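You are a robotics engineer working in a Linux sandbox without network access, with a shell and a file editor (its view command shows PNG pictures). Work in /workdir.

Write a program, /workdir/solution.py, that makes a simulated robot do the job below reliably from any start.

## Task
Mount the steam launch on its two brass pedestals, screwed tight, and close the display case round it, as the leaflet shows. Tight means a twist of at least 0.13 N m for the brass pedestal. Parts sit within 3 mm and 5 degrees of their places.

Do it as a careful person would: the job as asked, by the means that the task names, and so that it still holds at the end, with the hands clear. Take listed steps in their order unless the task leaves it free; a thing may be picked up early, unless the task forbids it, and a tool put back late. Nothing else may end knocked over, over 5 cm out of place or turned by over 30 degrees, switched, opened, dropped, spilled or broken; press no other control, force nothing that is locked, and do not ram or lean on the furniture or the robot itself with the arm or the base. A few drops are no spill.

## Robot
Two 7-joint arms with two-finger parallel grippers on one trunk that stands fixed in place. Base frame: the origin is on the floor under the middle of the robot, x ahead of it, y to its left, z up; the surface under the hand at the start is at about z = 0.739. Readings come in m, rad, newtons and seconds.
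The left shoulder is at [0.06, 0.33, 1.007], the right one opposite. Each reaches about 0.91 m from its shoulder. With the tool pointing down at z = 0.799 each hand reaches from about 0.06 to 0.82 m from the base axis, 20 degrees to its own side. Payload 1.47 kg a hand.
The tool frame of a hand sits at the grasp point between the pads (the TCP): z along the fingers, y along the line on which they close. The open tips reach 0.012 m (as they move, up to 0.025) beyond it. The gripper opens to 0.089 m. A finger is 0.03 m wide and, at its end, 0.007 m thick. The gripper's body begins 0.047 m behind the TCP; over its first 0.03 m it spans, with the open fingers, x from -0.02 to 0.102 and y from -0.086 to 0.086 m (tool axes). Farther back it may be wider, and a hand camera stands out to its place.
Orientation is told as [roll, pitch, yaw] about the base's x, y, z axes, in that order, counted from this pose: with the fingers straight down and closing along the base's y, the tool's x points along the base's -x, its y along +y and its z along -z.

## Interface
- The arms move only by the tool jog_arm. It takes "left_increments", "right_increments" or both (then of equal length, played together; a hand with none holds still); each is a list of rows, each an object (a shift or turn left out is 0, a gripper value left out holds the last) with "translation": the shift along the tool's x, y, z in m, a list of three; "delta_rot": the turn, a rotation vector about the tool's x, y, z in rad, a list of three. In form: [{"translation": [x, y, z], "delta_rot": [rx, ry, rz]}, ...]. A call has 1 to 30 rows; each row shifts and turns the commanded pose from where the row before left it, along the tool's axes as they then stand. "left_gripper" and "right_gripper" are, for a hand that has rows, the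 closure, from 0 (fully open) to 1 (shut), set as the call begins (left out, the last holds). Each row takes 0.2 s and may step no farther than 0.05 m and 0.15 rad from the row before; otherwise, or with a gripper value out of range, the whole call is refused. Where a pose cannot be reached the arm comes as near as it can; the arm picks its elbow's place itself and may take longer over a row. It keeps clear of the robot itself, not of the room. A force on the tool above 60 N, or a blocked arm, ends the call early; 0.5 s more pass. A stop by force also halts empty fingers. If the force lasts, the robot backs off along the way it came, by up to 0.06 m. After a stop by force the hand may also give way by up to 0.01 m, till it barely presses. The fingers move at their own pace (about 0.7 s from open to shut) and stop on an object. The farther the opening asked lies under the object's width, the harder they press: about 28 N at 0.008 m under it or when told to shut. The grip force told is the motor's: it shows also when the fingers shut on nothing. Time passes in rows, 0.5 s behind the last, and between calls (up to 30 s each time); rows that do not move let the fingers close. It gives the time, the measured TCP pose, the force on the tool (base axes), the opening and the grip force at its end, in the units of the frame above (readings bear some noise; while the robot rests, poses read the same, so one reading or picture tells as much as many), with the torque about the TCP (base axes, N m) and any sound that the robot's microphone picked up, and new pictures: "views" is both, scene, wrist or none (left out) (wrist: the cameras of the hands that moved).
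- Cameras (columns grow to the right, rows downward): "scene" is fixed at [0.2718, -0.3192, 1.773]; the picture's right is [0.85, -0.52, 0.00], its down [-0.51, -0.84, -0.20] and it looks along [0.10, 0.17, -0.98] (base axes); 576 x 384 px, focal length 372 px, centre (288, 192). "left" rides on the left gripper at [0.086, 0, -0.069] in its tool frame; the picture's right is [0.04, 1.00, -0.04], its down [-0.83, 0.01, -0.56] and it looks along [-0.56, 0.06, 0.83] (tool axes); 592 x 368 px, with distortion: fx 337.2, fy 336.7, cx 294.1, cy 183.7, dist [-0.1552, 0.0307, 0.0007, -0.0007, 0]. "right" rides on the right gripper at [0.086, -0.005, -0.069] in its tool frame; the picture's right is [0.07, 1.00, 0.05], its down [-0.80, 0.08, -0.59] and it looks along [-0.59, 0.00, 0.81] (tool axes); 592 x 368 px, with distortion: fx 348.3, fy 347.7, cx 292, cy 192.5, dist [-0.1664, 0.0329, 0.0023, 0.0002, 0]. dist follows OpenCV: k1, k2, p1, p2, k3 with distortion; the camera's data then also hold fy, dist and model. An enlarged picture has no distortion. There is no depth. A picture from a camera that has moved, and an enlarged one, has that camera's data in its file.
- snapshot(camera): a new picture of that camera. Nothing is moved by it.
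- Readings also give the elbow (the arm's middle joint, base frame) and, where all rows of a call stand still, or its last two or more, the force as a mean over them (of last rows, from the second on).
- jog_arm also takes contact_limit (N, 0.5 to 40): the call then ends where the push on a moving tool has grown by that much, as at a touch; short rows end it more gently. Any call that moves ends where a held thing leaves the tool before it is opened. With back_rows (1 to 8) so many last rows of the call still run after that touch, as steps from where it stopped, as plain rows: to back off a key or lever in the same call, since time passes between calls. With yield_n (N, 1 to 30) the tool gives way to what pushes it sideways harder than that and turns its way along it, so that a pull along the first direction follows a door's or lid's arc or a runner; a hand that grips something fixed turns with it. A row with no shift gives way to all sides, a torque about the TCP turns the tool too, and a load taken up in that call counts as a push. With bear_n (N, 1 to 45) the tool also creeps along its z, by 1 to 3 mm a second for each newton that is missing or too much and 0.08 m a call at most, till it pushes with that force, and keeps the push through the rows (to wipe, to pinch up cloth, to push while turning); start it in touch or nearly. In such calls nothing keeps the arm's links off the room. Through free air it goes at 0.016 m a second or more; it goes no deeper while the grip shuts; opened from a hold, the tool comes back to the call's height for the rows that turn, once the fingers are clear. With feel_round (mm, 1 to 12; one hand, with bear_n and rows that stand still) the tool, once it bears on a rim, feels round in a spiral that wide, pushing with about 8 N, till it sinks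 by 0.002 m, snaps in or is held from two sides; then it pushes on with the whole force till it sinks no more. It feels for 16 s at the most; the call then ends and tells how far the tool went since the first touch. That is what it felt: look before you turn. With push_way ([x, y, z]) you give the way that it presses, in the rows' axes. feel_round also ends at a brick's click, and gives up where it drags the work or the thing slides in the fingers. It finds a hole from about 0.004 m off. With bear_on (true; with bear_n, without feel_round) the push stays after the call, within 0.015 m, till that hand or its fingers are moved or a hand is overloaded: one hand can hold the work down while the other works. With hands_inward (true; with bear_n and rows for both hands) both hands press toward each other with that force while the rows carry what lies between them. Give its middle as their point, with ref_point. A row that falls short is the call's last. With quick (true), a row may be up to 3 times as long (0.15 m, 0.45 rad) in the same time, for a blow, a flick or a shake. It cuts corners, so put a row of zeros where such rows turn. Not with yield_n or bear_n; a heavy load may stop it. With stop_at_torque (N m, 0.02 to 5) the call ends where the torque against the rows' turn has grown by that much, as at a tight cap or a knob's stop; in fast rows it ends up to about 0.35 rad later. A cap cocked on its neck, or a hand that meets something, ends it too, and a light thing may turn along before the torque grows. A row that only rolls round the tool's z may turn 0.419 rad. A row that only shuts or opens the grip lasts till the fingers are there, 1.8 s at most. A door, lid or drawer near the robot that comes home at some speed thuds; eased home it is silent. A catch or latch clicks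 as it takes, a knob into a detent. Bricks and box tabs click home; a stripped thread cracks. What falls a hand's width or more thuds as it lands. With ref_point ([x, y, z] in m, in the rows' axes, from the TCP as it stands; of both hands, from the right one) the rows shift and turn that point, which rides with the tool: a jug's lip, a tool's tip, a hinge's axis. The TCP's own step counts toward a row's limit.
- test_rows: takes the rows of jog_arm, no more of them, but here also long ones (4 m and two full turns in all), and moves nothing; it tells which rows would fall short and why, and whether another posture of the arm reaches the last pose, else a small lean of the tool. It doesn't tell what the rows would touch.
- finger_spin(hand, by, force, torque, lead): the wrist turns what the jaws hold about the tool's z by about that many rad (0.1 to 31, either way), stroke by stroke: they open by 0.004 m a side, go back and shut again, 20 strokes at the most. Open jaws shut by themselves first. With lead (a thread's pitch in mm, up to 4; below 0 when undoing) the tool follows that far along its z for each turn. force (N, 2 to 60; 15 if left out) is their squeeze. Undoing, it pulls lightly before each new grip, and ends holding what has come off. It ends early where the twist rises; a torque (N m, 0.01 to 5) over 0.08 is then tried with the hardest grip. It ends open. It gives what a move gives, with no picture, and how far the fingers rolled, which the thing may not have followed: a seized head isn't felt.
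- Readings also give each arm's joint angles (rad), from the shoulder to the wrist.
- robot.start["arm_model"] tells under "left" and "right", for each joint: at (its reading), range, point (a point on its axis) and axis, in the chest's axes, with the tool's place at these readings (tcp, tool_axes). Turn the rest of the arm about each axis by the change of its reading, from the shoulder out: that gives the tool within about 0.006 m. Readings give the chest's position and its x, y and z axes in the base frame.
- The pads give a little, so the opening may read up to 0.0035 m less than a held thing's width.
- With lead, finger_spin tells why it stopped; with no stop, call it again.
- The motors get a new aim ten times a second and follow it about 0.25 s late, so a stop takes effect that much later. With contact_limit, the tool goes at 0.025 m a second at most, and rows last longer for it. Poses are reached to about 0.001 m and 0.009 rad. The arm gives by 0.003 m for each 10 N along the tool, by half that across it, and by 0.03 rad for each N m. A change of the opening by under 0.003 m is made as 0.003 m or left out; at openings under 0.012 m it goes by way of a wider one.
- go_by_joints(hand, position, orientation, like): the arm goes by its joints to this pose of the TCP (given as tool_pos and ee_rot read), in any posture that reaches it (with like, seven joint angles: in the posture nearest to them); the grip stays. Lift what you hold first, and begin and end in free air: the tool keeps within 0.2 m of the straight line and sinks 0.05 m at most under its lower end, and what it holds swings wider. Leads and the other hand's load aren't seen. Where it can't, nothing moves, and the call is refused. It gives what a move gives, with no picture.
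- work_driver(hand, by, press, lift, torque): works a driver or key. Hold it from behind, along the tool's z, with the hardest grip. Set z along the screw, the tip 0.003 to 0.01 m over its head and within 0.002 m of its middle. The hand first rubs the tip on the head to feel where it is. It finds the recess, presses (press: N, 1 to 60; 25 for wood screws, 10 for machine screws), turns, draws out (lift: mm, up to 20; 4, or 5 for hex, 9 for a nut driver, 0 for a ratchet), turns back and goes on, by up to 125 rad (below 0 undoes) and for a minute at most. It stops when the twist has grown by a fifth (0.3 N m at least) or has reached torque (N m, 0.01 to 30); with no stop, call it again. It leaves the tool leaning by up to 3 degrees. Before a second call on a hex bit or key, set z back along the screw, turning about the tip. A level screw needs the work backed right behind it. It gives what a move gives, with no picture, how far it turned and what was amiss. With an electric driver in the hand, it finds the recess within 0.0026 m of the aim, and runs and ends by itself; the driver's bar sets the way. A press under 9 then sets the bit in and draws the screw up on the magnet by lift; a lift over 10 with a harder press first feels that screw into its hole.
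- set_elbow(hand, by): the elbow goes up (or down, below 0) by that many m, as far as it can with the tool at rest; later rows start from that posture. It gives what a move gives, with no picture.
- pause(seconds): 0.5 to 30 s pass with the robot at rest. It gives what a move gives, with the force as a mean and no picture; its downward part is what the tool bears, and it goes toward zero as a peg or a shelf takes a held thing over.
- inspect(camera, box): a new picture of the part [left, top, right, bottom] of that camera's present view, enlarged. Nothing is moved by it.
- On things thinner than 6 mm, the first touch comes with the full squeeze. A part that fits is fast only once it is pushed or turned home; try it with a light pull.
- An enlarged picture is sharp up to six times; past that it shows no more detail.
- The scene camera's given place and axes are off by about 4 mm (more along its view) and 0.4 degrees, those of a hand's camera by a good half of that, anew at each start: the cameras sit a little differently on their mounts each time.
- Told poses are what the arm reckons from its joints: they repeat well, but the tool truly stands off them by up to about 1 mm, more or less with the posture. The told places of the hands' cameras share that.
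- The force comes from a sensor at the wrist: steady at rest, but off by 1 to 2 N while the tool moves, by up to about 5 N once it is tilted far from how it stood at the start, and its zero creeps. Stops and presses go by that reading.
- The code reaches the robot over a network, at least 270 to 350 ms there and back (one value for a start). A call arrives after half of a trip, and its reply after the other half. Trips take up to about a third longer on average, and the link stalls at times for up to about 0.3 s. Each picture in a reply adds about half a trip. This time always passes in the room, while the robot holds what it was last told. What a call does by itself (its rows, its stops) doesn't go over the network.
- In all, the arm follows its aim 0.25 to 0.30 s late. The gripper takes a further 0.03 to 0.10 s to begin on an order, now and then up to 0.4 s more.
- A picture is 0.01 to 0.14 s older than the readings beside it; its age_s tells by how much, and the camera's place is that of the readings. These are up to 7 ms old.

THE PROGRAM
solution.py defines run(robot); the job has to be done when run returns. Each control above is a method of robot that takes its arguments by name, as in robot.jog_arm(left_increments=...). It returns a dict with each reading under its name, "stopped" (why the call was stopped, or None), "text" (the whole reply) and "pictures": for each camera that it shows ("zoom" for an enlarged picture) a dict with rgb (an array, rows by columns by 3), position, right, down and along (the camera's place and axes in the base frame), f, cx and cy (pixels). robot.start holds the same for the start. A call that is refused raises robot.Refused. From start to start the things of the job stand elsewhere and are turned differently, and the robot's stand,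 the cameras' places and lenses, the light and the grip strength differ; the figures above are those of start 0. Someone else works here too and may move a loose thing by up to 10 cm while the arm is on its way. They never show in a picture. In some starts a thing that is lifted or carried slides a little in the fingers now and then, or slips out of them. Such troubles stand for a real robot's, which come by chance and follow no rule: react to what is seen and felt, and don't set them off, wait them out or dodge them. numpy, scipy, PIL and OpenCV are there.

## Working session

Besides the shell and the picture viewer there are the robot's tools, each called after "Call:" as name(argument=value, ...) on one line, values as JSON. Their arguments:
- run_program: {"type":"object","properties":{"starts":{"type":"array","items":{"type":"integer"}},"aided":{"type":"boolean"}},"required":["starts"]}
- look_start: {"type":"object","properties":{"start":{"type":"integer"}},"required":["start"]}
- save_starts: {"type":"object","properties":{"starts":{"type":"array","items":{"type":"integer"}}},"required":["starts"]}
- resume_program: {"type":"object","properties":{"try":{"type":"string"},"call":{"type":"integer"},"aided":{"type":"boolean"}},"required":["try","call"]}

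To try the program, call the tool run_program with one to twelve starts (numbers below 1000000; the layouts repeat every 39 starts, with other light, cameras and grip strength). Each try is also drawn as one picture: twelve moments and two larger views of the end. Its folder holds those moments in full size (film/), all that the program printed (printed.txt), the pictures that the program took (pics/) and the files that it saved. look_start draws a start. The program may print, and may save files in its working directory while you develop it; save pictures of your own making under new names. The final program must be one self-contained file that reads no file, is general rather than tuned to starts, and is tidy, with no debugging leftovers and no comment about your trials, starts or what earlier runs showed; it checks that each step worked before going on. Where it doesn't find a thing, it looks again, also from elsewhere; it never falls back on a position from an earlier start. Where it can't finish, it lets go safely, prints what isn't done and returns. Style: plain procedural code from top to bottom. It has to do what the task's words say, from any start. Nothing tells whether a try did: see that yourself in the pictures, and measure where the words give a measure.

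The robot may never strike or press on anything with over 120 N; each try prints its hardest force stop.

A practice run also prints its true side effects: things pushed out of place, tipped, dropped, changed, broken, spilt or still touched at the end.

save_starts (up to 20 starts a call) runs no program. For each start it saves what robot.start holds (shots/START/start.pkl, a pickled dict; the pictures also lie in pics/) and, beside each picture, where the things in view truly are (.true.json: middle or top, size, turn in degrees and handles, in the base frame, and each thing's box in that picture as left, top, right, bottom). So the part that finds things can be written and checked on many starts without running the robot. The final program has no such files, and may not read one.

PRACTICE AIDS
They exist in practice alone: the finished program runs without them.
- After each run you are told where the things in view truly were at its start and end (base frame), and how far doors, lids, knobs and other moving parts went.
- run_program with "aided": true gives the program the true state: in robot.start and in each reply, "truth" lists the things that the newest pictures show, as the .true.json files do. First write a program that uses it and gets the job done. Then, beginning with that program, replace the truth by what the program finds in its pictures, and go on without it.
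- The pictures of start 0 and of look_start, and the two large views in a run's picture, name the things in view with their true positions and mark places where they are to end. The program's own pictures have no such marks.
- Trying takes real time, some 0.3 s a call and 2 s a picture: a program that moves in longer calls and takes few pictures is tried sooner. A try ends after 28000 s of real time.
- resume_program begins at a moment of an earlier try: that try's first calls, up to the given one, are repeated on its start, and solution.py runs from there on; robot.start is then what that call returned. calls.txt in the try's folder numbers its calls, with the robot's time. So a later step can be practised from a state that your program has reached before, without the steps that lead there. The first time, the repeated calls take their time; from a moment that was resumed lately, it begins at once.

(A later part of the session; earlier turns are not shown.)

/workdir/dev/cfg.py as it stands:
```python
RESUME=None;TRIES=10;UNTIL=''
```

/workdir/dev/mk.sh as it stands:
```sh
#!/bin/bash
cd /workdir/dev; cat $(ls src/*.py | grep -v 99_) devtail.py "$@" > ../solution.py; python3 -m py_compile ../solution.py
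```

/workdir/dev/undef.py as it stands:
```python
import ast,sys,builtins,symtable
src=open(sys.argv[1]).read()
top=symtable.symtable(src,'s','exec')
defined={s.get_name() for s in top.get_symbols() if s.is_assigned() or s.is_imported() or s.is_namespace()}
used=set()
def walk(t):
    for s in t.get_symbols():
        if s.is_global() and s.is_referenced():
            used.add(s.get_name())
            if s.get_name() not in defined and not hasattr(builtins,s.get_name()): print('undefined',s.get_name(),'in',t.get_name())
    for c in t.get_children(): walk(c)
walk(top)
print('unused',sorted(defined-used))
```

View /tmp/a.png

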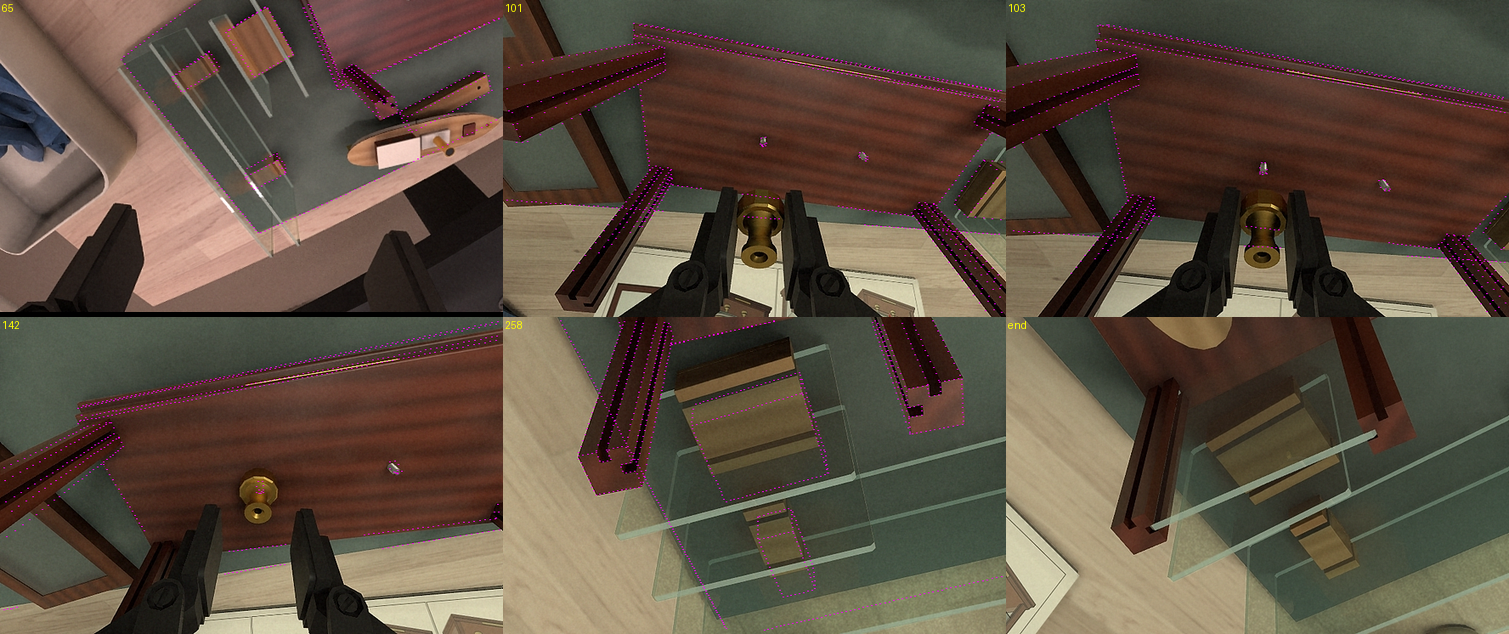

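```bash
cd /workdir/dev && ls -la . src && wc -l src/* && cat res.sh final.sh
```

```text
.:
total 232
drwxr-xr-x 3 agent agent  4096 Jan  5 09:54 .
drwxr-xr-x 8 agent agent  4096 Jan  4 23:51 ..
-rw-r--r-- 1 agent agent   845 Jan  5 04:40 carries.py
-rw-r--r-- 1 agent agent    30 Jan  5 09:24 cfg.py
-rw-r--r-- 1 agent agent  1531 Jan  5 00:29 common.py
-rw-r--r-- 1 agent agent  4739 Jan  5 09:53 devtail.py
-rw-r--r-- 1 agent agent 26572 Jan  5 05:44 drops.pkl
-rw-r--r-- 1 agent agent   523 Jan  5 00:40 ed.py
-rw-r--r-- 1 agent agent  2455 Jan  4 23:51 exp1.py
-rw-r--r-- 1 agent agent   483 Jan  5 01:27 exp10.py
-rw-r--r-- 1 agent agent  1232 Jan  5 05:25 exp11.py
-rw-r--r-- 1 agent agent   532 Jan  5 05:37 exp12.py
-rw-r--r-- 1 agent agent   974 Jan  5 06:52 exp13.py
-rw-r--r-- 1 agent agent  1313 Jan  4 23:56 exp2.py
-rw-r--r-- 1 agent agent  1114 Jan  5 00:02 exp3.py
-rw-r--r-- 1 agent agent  1502 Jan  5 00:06 exp4.py
-rw-r--r-- 1 agent agent  1505 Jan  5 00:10 exp5.py
-rw-r--r-- 1 agent agent  1060 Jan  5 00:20 exp6.py
-rw-r--r-- 1 agent agent   820 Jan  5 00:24 exp7.py
-rw-r--r-- 1 agent agent  1110 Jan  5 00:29 exp8.py
-rw-r--r-- 1 agent agent   716 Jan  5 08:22 exp9.py
-rwxr-xr-x 1 agent agent   464 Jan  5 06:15 final.sh
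-rwxr-xr-x 1 agent agent   219 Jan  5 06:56 lg
-rw-r--r-- 1 agent agent  2018 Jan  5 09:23 lib.py
-rw-r--r-- 1 agent agent  1994 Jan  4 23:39 lib0.py
-rw-r--r-- 1 agent agent  1218 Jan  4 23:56 m1.py
-rw-r--r-- 1 agent agent  1550 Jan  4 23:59 m2.py
-rw-r--r-- 1 agent agent  1755 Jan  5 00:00 m3.py
-rw-r--r-- 1 agent agent   795 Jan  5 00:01 m4.py
-rw-r--r-- 1 agent agent  3673 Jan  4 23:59 meas.py
-rwxr-xr-x 1 agent agent   133 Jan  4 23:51 mk.sh
-rw-r--r-- 1 agent agent   764 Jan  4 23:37 mont.py
-rw-r--r-- 1 agent agent   639 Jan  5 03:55 moves.py
-rw-r--r-- 1 agent agent   790 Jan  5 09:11 pedset.py
-rw-r--r-- 1 agent agent   745 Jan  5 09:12 pedtest.py
-rw-r--r-- 1 agent agent   852 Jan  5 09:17 pedtest2.py
-rwxr-xr-x 1 agent agent   226 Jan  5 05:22 r
-rwxr-xr-x 1 agent agent   273 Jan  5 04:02 res.sh
-rw-r--r-- 1 agent agent  3141 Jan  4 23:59 shapes0.py
-rw-r--r-- 1 agent agent   678 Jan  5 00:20 show.py
drwxr-xr-x 2 agent agent  4096 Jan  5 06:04 src
-rw-r--r-- 1 agent agent  1904 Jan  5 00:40 t1.py
-rw-r--r-- 1 agent agent   930 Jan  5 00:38 t2.py
-rw-r--r-- 1 agent agent  1242 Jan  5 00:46 t3.py
-rw-r--r-- 1 agent agent  1346 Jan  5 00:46 t4.py
-rw-r--r-- 1 agent agent   413 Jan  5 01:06 t5.py
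-rw-r--r-- 1 agent agent   909 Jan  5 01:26 t6.py
-rw-r--r-- 1 agent agent  1087 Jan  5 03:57 t7.py
-rw-r--r-- 1 agent agent   719 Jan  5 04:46 t8.py
-rw-r--r-- 1 agent agent   641 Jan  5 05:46 t9.py
-rw-r--r-- 1 agent agent   564 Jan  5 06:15 undef.py

src:
total 152
drwxr-xr-x 2 agent agent  4096 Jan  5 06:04 .
drwxr-xr-x 3 agent agent  4096 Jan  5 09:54 ..
-rw-r--r-- 1 agent agent   703 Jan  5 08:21 00_head.py
-rw-r--r-- 1 agent agent  1896 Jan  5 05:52 10_geom.py
-rw-r--r-- 1 agent agent  8186 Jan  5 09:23 20_arm.py
-rw-r--r-- 1 agent agent  3008 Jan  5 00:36 30_solids.py
-rw-r--r-- 1 agent agent  8329 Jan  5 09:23 35_things.py
-rw-r--r-- 1 agent agent  3866 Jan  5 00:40 40_camera.py
-rw-r--r-- 1 agent agent  7859 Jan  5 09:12 45_colour.py
-rw-r--r-- 1 agent agent  6344 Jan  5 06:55 50_fit.py
-rw-r--r-- 1 agent agent  8209 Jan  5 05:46 55_glass.py
-rw-r--r-- 1 agent agent 14211 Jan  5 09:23 60_plan.py
-rw-r--r-- 1 agent agent  8942 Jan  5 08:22 65_grips.py
-rw-r--r-- 1 agent agent 12550 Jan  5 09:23 70_find.py
-rw-r--r-- 1 agent agent  9420 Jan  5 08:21 80_handle.py
-rw-r--r-- 1 agent agent  3856 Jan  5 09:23 81_relay.py
-rw-r--r-- 1 agent agent  6991 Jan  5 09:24 82_pedestal.py
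-rw-r--r-- 1 agent agent  3669 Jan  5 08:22 84_case.py
-rw-r--r-- 1 agent agent  2228 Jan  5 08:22 90_job.py
-rw-r--r-- 1 agent agent   801 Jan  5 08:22 99_run.py
    28 src/00_head.py
    79 src/10_geom.py
   193 src/20_arm.py
    67 src/30_solids.py
   182 src/35_things.py
    92 src/40_camera.py
   139 src/45_colour.py
   116 src/50_fit.py
   140 src/55_glass.py
   271 src/60_plan.py
   168 src/65_grips.py
   244 src/70_find.py
   195 src/80_handle.py
    79 src/81_relay.py
   150 src/82_pedestal.py
    85 src/84_case.py
    57 src/90_job.py
    21 src/99_run.py
  2306 total
#!/bin/bash
cd /workdir/dev; if [ "$1" = none ]; then echo "RESUME=None;TRIES=${2:-1};UNTIL='$3'" > cfg.py; else echo "RESUME='$(ls /workdir/runs/$1/ck_$2.pkl)';TRIES=${3:-1};UNTIL='$4'" > cfg.py; grep "checkpoint $2 " -h /workdir/runs/$1/*.txt; fi; ./mk.sh cfg.py exp9.py
#!/bin/bash
cd /workdir/dev; python3 - "${1:-/workdir/solution.py}" <<'P'
import glob,re,sys
s='\n\n\n'.join(open(f).read().strip('\n') for f in sorted(glob.glob('src/*.py')))
s='\n'.join(l for l in s.split('\n') if not l.endswith('# DEV'))+'\n'
open(sys.argv[1],'w').write(re.sub(r'\n{4,}','\n\n\n',s))
P
python3 undef.py ${1:-/workdir/solution.py}; awk 'length>120{print FILENAME":"NR" long "length}' ${1:-/workdir/solution.py}; wc -l ${1:-/workdir/solution.py}
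```

```bash
cd /workdir/dev && cat src/00_* src/10_* src/20_* src/30_* src/35_*
```

```text
"""Mount the steam launch on its pedestals and close the display case round it."""
from contextlib import suppress
from itertools import permutations, product

import cv2
import numpy as np
from scipy import ndimage
from scipy.spatial import ConvexHull
from scipy.spatial.distance import cdist
from scipy.spatial.transform import Rotation

MM = 0.001
X, Y, Z = np.eye(3)
HANDS = ("left", "right")
TOOL_DOWN = np.diag([-1.0, 1.0, -1.0])
FULL_OPENING = 0.0888
TABLE_HEIGHT = 0.739
ATTEMPTS = 14
CHANCE = np.random.default_rng(1)

# All that the program has learnt so far: readings, aims, camera corrections and the things found.
known = {}


class Trouble(Exception):
    """A step did not work out."""


# ---------------------------------------------------------------- geometry

def unit(v):
    v = np.asarray(v, float)
    return v / np.maximum(np.linalg.norm(v, axis=-1, keepdims=True), 1e-12)


def pose(rotation, position):
    out = np.zeros(np.shape(position)[:-1] + (4, 4))
    out[..., :3, :3], out[..., :3, 3], out[..., 3, 3] = rotation, position, 1
    return out


def shift(v):
    return pose(np.eye(3), v)


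def raised(frame, height, up=Z):
    return shift(height * up) @ frame


def over(frame, other_frame, up=Z):
    return (frame - other_frame)[:3, 3] @ up


def turn(vector):
    return pose(cv2.Rodrigues(np.array(vector, float))[0], (0, 0, 0))


def turn_about(point, vector):
    return shift(point) @ turn(vector) @ shift(-np.asarray(point))


def nudge(values):
    """Poses from rows of a shift and a rotation vector."""
    values = np.array(values, float)
    rotations = Rotation.from_rotvec(values[..., 3:].reshape(-1, 3)).as_matrix()
    return pose(rotations.reshape(values.shape[:-1] + (3, 3)), values[..., :3])


def inverse(frame):
    return pose(frame[:3, :3].T, -frame[:3, :3].T @ frame[:3, 3])


def carry(frame, points):
    return np.asarray(points) @ frame[:3, :3].T + frame[:3, 3]


def turn_of(frame):
    return Rotation.from_matrix(frame[:3, :3]).as_rotvec()


def heading(v):
    return np.arctan2(v[1], v[0])


def level(angle):
    return np.array([np.cos(angle), np.sin(angle), 0.0])


def wrap(angle):
    return (angle + np.pi) % (2 * np.pi) - np.pi


def angle_between(a, b):
    return np.arctan2(np.linalg.norm(np.cross(a, b)), np.dot(a, b))


def apart(a, b):
    """Distance and angle between two poses."""
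    return np.linalg.norm(a[:3, 3] - b[:3, 3]), np.linalg.norm(turn_of(inverse(a) @ b))


def between(a, b, share):
    out = a @ turn(share * turn_of(inverse(a) @ b))
    out[:3, 3] += share * (b[:3, 3] - a[:3, 3])
    return out


# ---------------------------------------------------------------- the arms

def measure_arm(start, hand):
    """The arm's joints, tool and link lengths with all joints at zero, in the base frame."""
    model = start["arm_model"][hand]
    moved = shift(start["chest position"])
    points, axes = [], []
    for point, axis, at in zip(model["point"], model["axis"], model["at"]):
        points.append(carry(moved, point))
        axes.append(moved[:3, :3] @ unit(axis))
        moved = moved @ turn_about(point, -at * unit(axis))
    tool = moved @ pose(Rotation.from_matrix(np.transpose(model["tool_axes"])).as_matrix(), model["tcp"])
    return {"points": np.array(points), "axes": np.array(axes), "tool": tool, "range": np.array(model["range"]),
            "upper": points[3] - points[1], "fore": points[5] - points[3], "wrist": tool[:3, 3] - points[5]}


def arm_at(hand, joints):
    """Elbow, wrist and tool pose at these joint angles."""
    arm = known["arm"][hand]
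    moved, places = np.eye(4), []
    for point, axis, angle in zip(arm["points"], arm["axes"], joints):
        places.append(carry(moved, point))
        moved = moved @ turn_about(point, angle * axis)
    return places[3], places[5], moved @ arm["tool"]


def postures(hand, tools):
    """For each tool pose, with the elbow up: joint angles, reach to spare, elbow and wrist."""
    arm = known["arm"][hand]
    tools = np.reshape(tools, (-1, 4, 4))
    shoulder = arm["points"][1]
    upper, fore = np.linalg.norm(arm["upper"]), np.linalg.norm(arm["fore"])
    upper_lean, fore_lean = (np.arctan2(arm[link][0], arm[link][2]) for link in ("upper", "fore"))
    along = tools[:, :3, 2]
    heel = tools[:, :3, 3] - arm["wrist"][2] * along - shoulder
    forearm = unit(heel * (1, 1, 0))
    for _ in range(10):
        hinge = unit(np.cross(forearm, along))
        inward = np.cross(hinge, along)
        wrist = heel - arm["wrist"][0] * inward
        span = np.linalg.norm(wrist, axis=1)
        outward = unit(wrist * (1, 1, 0))
        slope = np.arccos(wrist[:, 2] / span)
        upper_slope = slope - np.arccos(np.clip((upper ** 2 + span ** 2 - fore ** 2) / (2 * upper * span), -1, 1))
        fore_slope = slope + np.arccos(np.clip((fore ** 2 + span ** 2 - upper ** 2) / (2 * fore * span), -1, 1))
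        pitch = (fore_slope - fore_lean)[:, None]
        forearm = np.sin(pitch) * outward + np.cos(pitch) * Z
    side = np.cross(Z, outward)

    def signed(a, b, axis):
        return np.arctan2(np.sum(np.cross(a, b) * axis, 1), np.sum(a * b, 1))

    joints = np.stack([np.arctan2(outward[:, 1], outward[:, 0]), upper_slope - upper_lean, 0 * span,
                       pitch[:, 0] - upper_slope + upper_lean, signed(side, hinge, forearm),
                       signed(forearm, along, hinge), signed(-inward, tools[:, :3, 0], along)], 1)
    joints *= np.sign(arm["axes"].sum(1))
    elbow = upper * (np.sin(upper_slope)[:, None] * outward + np.cos(upper_slope)[:, None] * Z)
    return joints, upper + fore - span, elbow + shoulder, wrist + shoulder


def act(control, **arguments):
    """Call one of the robot's controls and keep track of what is held and mounted."""
    reply = getattr(known["robot"], control)(**arguments)
    known["reading"].update(reply)
    for name, seat in known["mounted"].items():
        known["at"][name] = known["at"]["base"] @ seat
    for hand, (name, grip) in known["held"].items():
        known["at"][name] = tool_pose(hand) @ grip
        if opening(hand) < 0.4 * known["width"]:
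            known.update(held={}, aim={arm: tool_pose(arm) for arm in HANDS})
            known["lost"].add(name)
            raise Trouble(f"the {name} slipped out of the fingers")
    return reply


def tool_pose(hand):
    reading = known["reading"]
    return pose(Rotation.from_euler("xyz", reading[hand + "_ee_rot"]).as_matrix() @ TOOL_DOWN,
                reading[hand + "_tool_pos"])


def shoulder_of(hand):
    return known["arm"][hand]["points"][1]


def joints_of(hand):
    return np.array(known["reading"][hand + "_joint angles"])


def opening(hand):
    return known["reading"][hand + "_grip_width"]


def force(hand):
    return np.array(known["reading"][hand + "_contact_force"])


def twist(hand):
    return known["reading"][hand + "_wrist_torque"][2]


def follow(hand, path, width=None, **options):
    """Send one row for each pose of the path. True if nothing stopped it."""
    if width is not None:
        options[hand + "_gripper"] = float(np.clip(1 - width / FULL_OPENING, 0, 1))
    for first in range(0, len(path), 30):
        rows = []
        for goal in path[first:first + 30]:
            step = inverse(known["aim"][hand]) @ goal
            rows.append({"translation": step[:3, 3].round(7).tolist(), "delta_rot": turn_of(step).round(7).tolist()})
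            known["aim"][hand] = goal
        reply = act("jog_arm", **{hand + "_increments": rows}, **options)
        if reply["stopped"] or "out of reach" in reply["text"]:
            known["aim"][hand] = tool_pose(hand)
            return False
    return True


def line(a, b, step=0.04, swing=0.13):
    distance, angle = apart(a, b)
    count = max(1, int(np.ceil(max(distance / step, angle / swing))))
    return [between(a, b, (i + 1) / count) for i in range(count)]


def move(hand, goal, step=0.04, swing=0.13, **options):
    return follow(hand, line(known["aim"][hand], goal, step, swing), **options)


def steady(hand, share):
    """The motors move in small steps, so a single reading tells only roughly where the tool is aimed."""
    known["aim"][hand] = between(known["aim"][hand], tool_pose(hand), share)


def glide(hand, goal, step=0.03):
    """Go straight to a goal in free air."""
    if not move(hand, goal, step):
        raise Trouble(f"the {hand} hand was stopped on its way")
    steady(hand, 0.4)


def lift(hand, height, step=0.012, up=Z):
    return move(hand, raised(known["aim"][hand], height, up), step)


def press(hand, newtons, idle, most=0.012, up=Z):
    """Push down, by the most at most, till the upward force is that much over its idle reading. True if it is."""
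    start = known["aim"][hand]
    while (missing := newtons - force(hand) @ up + idle) > 0 and over(start, known["aim"][hand], up) < most:
        if not lift(hand, -np.clip(0.4 * missing, 1.2, 3) * MM, 0.0015, up):
            raise Trouble(f"the {hand} hand could not press on")
    return missing <= 0


def lower(hand, depth, newtons, step=0.004, up=Z):
    """Go straight down by the depth or till the tool rests on something. True if it went all the way."""
    idle, goal = force(hand) @ up, raised(known["aim"][hand], -depth, up)
    while over(known["aim"][hand], goal, up) > 0 and not move(hand, goal, step, contact_limit=newtons):
        if "row's line" not in known["reading"]["text"]:
            raise Trouble(f"the {hand} hand was stopped on its way down")
        touch = tool_pose(hand)
        known["aim"][hand] = pose(touch[:3, :3], goal[:3, 3] + over(touch, goal, up) * up)
        if press(hand, newtons, idle, (1.5 + 0.4 * newtons) * MM, up) or over(touch, tool_pose(hand), up) < MM:
            return False
    return True


def relieve(hand):
    """Stop pushing down."""
    if (give := over(tool_pose(hand), known["aim"][hand])) > MM:
        lift(hand, give)


def set_fingers(hand, width):
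    follow(hand, [known["aim"][hand]] * 2, width)


def camera_pose(picture):
    axes = np.transpose([picture["right"], picture["down"], picture["along"]])
    return pose(Rotation.from_matrix(axes).as_matrix(), picture["position"])


def wake(robot):
    start = robot.start
    known.clear()
    known.update(robot=robot, reading=dict(start), lens=start["pictures"], size=1.01, leaflet=0,
                 at={}, held={}, taken={}, mounted={}, lost=set(), felt={}, parked={}, tried=[], failed=[],
                 done=[],  # DEV
                 fix={camera: np.zeros(7) for camera in start["pictures"]},
                 arm={hand: measure_arm(start, hand) for hand in HANDS})
    known["aim"] = {hand: tool_pose(hand) for hand in HANDS}
    known["mount"] = {hand: inverse(tool_pose(hand)) @ camera_pose(start["pictures"][hand]) for hand in HANDS}


# ---------------------------------------------------------------- shapes

def hull_planes(points):
    return np.unique(ConvexHull(np.reshape(points, (-1, 3))).equations.round(7), axis=0)


def loft(rings, paint, convex=True):
    """A solid through anticlockwise rings of points (mm): its edges, faces and convex pieces."""
    rings = np.array(rings, float) * MM
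    ahead = np.roll(rings, -1, 1)
    areas = np.cross(ahead[1:] - rings[:-1], rings[1:] - ahead[:-1]) / 2
    sides = unit(areas)
    caps = [unit(np.cross(rings[i], ahead[i]).sum(0)) * np.ones_like(rings[:1]) for i in (0, -1)]
    faces = np.concatenate([-caps[0], sides, caps[1]])
    round_edges = np.stack([rings, ahead, faces[1:], faces[:-1]], 2).reshape(-1, 4, 3)
    up_edges = np.stack([rings[:-1], rings[1:], np.roll(sides, 1, 1), sides], 2).reshape(-1, 4, 3)
    pieces = [rings] if convex else [rings[i:i + 2] for i in range(len(rings) - 1)]
    return {"rings": rings, "edges": np.concatenate([round_edges, up_edges]), "paint": paint,
            "pieces": [hull_planes(piece) for piece in pieces]}


def prism(outline, low, high, paint):
    outline = np.array(outline, float)
    if cv2.contourArea(outline.astype(np.float32), True) < 0:
        outline = outline[::-1]
    return loft([[(x, y, z) for x, y in outline] for z in (low, high)], paint)


def block(xs, ys, zs, paint):
    return prism([(xs[0], ys[0]), (xs[1], ys[0]), (xs[1], ys[1]), (xs[0], ys[1])], *zs, paint)


def slab(half_length, half_width, low, high, paint):
    return block((-half_length, half_length), (-half_width, half_width), (low, high), paint)


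def turned(x, profile, paint, sides=24, convex=True):
    """A solid of revolution about an upright axis at x; the profile lists (radius, height)."""
    angles = (np.arange(sides) + 0.5) * 2 * np.pi / sides
    return loft([[(x + r * np.cos(a), r * np.sin(a), z) for a in angles] for r, z in profile], paint, convex)


def hidden(eye, points, pieces):
    """Which points lie behind or within one of the convex pieces, as seen from the eye."""
    out = np.zeros(len(points), bool)
    for planes in pieces:
        at_eye = planes[:, :3] @ eye + planes[:, 3] + 0.05 * MM
        slope = (points - eye) @ planes[:, :3].T
        share = -at_eye / np.where(slope == 0, 1e-12, slope)
        enters = np.where(slope < 0, share, 0).max(1)
        leaves = np.where(slope >= 0, share, 1).min(1)
        out |= np.maximum(enters, 0) < np.minimum(leaves, 1)
    return out


def tip_length(width):
    """How far the finger tips reach beyond the TCP at this opening."""
    return np.sqrt(0.055 ** 2 - (width / 2 - 0.009) ** 2) - 0.0297


def finger_corners(width):
    """The corners of each finger, a little oversize, in the tool's frame."""
    gap, tip = width / 2 / MM - 1.5, tip_length(width) / MM + 2
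    return MM * np.array([[(x, side * (gap + y), tip - z) for x in (-18, 18) for y, z in
                           ((0, 0), (10, 0), (22, 25), (48, 55), (48, 80), (0, 80))] for side in (-1, 1)])


# The kit's parts in mm at nominal size; known["size"] scales them all alike.
# Base: x along its length, name plate toward -y. Launch: x toward the bow. z is up and 0 at the bottom.
FLOOR, POST_TOP, POST_X, POST_Y, STUD_X, STUD_TOP = 20.8, 132.7, 127.06, 49.32, 42.6, 30.2
FOOT_RADIUS, FOOT_HEIGHT, PEDESTAL_HEIGHT = 12.35, 10.5, 30.45
KEEL, DECK, BEAM, ROOF, FUNNEL_X = 13.5, 41.2, 45.0, 57.7, 9.45
PANE_LENGTH, PANE_HEIGHT, PANE_THICKNESS = {"short pane": 89.95, "long pane": 245.4}, 110.9, 2.88
LID_TOP, LID_REBATE, KNOB_RADIUS, KNOB_TOP = 11.2, 6.5, 10.4, 31.3
BOARD_THICKNESS, RACK_DEPTH = 11.5, 16.8
PITCH, FLAT = 0.8 * MM, np.pi / 6
PEDESTALS = {"pedestal 1": 1, "pedestal 2": -1}
RACK = {"long pane 1": (20, 282.2, 3.7), "long pane 2": (20, 316, 3.7),
        "short pane 1": (85.5, 202.5, 3.7), "short pane 2": (85.5, 236.3, 3.7)}
PARTS = (*PEDESTALS, "launch", *RACK, "lid")
WALL, LEAFLET = 630, 170


def base_shape():
    half, groove, back = 7.63, 1.67, 3.83
    post = [(half, half), (-half, half), (-half, groove), (-back, groove), (-back, -groove), (-half, -groove),
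            (-half, -half), (-groove, -half), (-groove, -back), (groove, -back), (groove, -half), (half, -half)]
    return ([slab(144, 66.3, 0, 8.4, "mahogany"), slab(138.6, 60.6, 8.4, FLOOR, "mahogany")]
            + [prism([(i * (POST_X + x), j * (POST_Y + y)) for x, y in post], FLOOR, POST_TOP, "mahogany")
               for i in (-1, 1) for j in (-1, 1)]
            + [turned(i * STUD_X, [(2.4, FLOOR), (2.4, STUD_TOP - 1.4), (1.45, STUD_TOP)], "steel", 16)
               for i in (-1, 1)])


def pedestal_shape():
    neck = [(8.55, 11.45), (5.68, 15.25), (5.12, 21), (6.17, 25.8), (7.6, 27.5), (7.6, PEDESTAL_HEIGHT)]
    return [turned(0, [(FOOT_RADIUS, 0), (FOOT_RADIUS, FOOT_HEIGHT), (11.4, 11.45)], "brass", 12),
            turned(0, neck, "brass", convex=False),
            turned(0, [(3.8, PEDESTAL_HEIGHT - 1), (3.8, PEDESTAL_HEIGHT)], "brass", 16),
            turned(0, [(2.8, 0), (2.8, 1)], "brass", 16)]


def launch_shape():
    along = [-1, -.98, -.93, -.84, -.72, -.55, -.3, 0, .25, .45, .62, .78, .9, .97, 1]
    breadth = [1.7, 6.4, 11.3, 15.65, 18.9, 21.3, 22.4, 22.5, 22.1, 20.65, 17.9, 13.5, 8.35, 3.6, 0.3]
    along, breadth = np.r_[along, along[::-1]], np.r_[np.negative(breadth), breadth[::-1]]
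    lines = [np.c_[along * np.where(along < 0, stern, bow), breadth * share, np.full(len(along), z)]
             for stern, bow, share, z in ((73, 82, 0.2, 15.9), (80, 88, 0.62, 20), (87.9, 91.9, 0.86, 27.3),
                                          (95.2, 95.2, 1, DECK))]
    return [loft(lines[:3], "green"), dict(loft(lines[2:], "white"), top="deck"),
            block((-75.8, 79.4), (-3.2, 3.2), (KEEL, 17), "green"),
            block((-62.3, -17.3), (-12.9, 12.9), (DECK, 56.1), "cabin"),
            block((-64.3, -15.25), (-14.45, 14.45), (56.1, ROOF), "white"),
            block((-9, 26.15), (-8.1, 8.1), (DECK, 48.1), "white"),
            block((45.55, 60.4), (-7.25, 7.25), (DECK, 44.4), "mahogany"),
            turned(FUNNEL_X, [(4.8, 48.1), (4.8, 73), (6.2, 76.8)], "brass", 16, convex=False),
            turned(77.8, [(2, DECK), (2, 47.3)], "brass", 8),
            *(turned(i * STUD_X, [(0.6, 0), (1.6, 2.5), (1.6, KEEL)], "brass", 8) for i in (-1, 1))]


def lid_shape():
    knob = [(8.3, LID_TOP), (8.3, 13), (4, 15.5), (4, 21), (KNOB_RADIUS, 22.6), (KNOB_RADIUS, 29.8), (8.9, KNOB_TOP)]
    bars = [block((-140.2, 140.2), (i * 43.4, i * 62.5), (0, LID_TOP), "mahogany") for i in (-1, 1)]
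    bars += [block(xs, (-62.5, 62.5), (0, LID_TOP), "mahogany")
             for xs in ((-140.2, -121.2), (-11.4, 11.4), (121.2, 140.2))]
    return [dict(slab(140.2, 62.5, 0, LID_TOP, "mahogany"), pieces=[bar["pieces"][0] for bar in bars]),
            turned(0, knob, "brass", convex=False),
            *(block((i * 11.4, i * 121.2), (-43.4, 43.4), (LID_TOP - 0.1, LID_TOP + 0.1), "window") for i in (-1, 1))]


def board_shape():
    """The felt with the launch's cradle and the three blocks of the rack."""
    blocks = [((-97.5, -75), (0, 112)), ((-69, -47), (275, 323)), ((86, 106), (275, 323)), ((58, 114), (195, 244))]
    return [slab(156.4, 369.5, -BOARD_THICKNESS, 0, "felt"), *(block(xs, ys, (0, 20.5), "oak") for xs, ys in blocks)]


def surroundings_shape():
    """Round the board: the table, the space in which the laundry may stand, the wall and the leaflet's space."""
    leaflet = [[(x, -340, z), (480, -340, z), (480, 340, z), (x, 340, z)] for x, z in ((LEAFLET, -12), (275, 260))]
    return [block((-260, 900), (-900, 900), (-60, -BOARD_THICKNESS), "table"),
            block((-100, 600), (395, 900), (-12, 90), "white"),
            block((-1000, 900), (-900, -WALL), (-60, 1200), "wall"), loft(leaflet, "white")]


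SURROUNDINGS = surroundings_shape()
SHAPES = {"base": base_shape(), "pedestal": pedestal_shape(), "launch": launch_shape(), "lid": lid_shape(),
          "board": board_shape(),
          **{kind + part: [slab(length / 2, PANE_THICKNESS / 2, low, PANE_HEIGHT, "glass")]
             for kind, length in PANE_LENGTH.items() for part, low in (("", 0), (" rim", PANE_HEIGHT - 0.01))}}


def kind_of(name):
    return name.rstrip(" 12")


def shape_of(name):
    return SHAPES[kind_of(name)]


def corners_of(name):
    return np.concatenate([solid["rings"].reshape(-1, 3) for solid in shape_of(name)]) * known["size"]


def sized(millimetres):
    return np.asarray(millimetres, float) * MM * known["size"]


def spot(frame, millimetres):
    """A point of a part, given in its nominal mm, in the base frame."""
    return carry(frame, sized(millimetres))


def place(frame, points):
    """Points of a shape, at the parts' present size, in the base frame."""
    return carry(frame, np.asarray(points) * known["size"])


def middle_of(name):
    corners = corners_of(name)
    return carry(known["at"][name], (corners.min(0) + corners.max(0)) / 2)


def things_but(*names, view=None):
    """Shapes and frames of the other things; with a view, what was held is where it was then."""
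    frames = {**known["at"], **(view or {}).get("held", {})}
    return [(shape_of(name), frame) for name, frame in frames.items() if name not in names]




def surroundings():
    """The leaflet's space begins farther back once a part has been found lying in it."""
    board = known["at"]["board"]
    return [(SURROUNDINGS[:-1], board), (SURROUNDINGS[-1:], board @ shift(known["leaflet"] * X))]


def in_base(x, y, z, yaw=0.0):
    return known["at"]["base"] @ shift(sized((x, y, z))) @ turn(yaw * Z)


def launch_goal():
    return in_base(0, 0, FLOOR + PEDESTAL_HEIGHT - KEEL)


def lid_goals():
    return [in_base(0, 0, POST_TOP - LID_REBATE, yaw) for yaw in (0, np.pi)]


def rack_slot(name):
    return known["at"]["board"] @ shift(sized(RACK[name]))


def rack_frames(name):
    """The ways in which a pane can stand in its slot of the rack; a short one also stands on its side."""
    half, height = sized((PANE_LENGTH[kind_of(name)] / 2, PANE_HEIGHT))
    on_side = [shift(half * Z) @ turn(side * np.pi / 2 * Y) @ shift(-height / 2 * Z) for side in (-1, 1)]
    return [rack_slot(name) @ turn(yaw * Z) @ way for way in [np.eye(4)] + on_side * ("short" in name)
            for yaw in (0, np.pi)]


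def racked(name):
    slot = inverse(rack_slot(name))
    return abs(carry(slot, middle_of(name))[1]) < 0.005 and abs((slot @ known["at"][name])[1, 1]) > np.cos(0.06)


def slot_frames(name, sides=(-1, 1)):
    """For each of the case's sides, the two ways round in which a pane can stand there."""
    if "short" in name:
        return [in_base(side * POST_X, 0, FLOOR, yaw) for side in sides for yaw in (np.pi / 2, -np.pi / 2)]
    return [in_base(0, side * POST_Y, FLOOR, yaw) for side in sides for yaw in (0, np.pi)]


def sits_at(name, goal):
    return np.all(np.less(apart(goal, known["at"][name]), (0.0028, 0.05)))


def slots_of(name):
    """The side of the case in whose grooves a pane stands, as a list: empty if there is none."""
    return [side for side in (-1, 1) if any(sits_at(name, frame) for frame in slot_frames(name, [side]))]




def twin_of(name):
    return next(part for part in PARTS if part != name and kind_of(part) == kind_of(name))


def free_sides(name):
    return [side for side in (-1, 1) if side not in slots_of(twin_of(name))]
```

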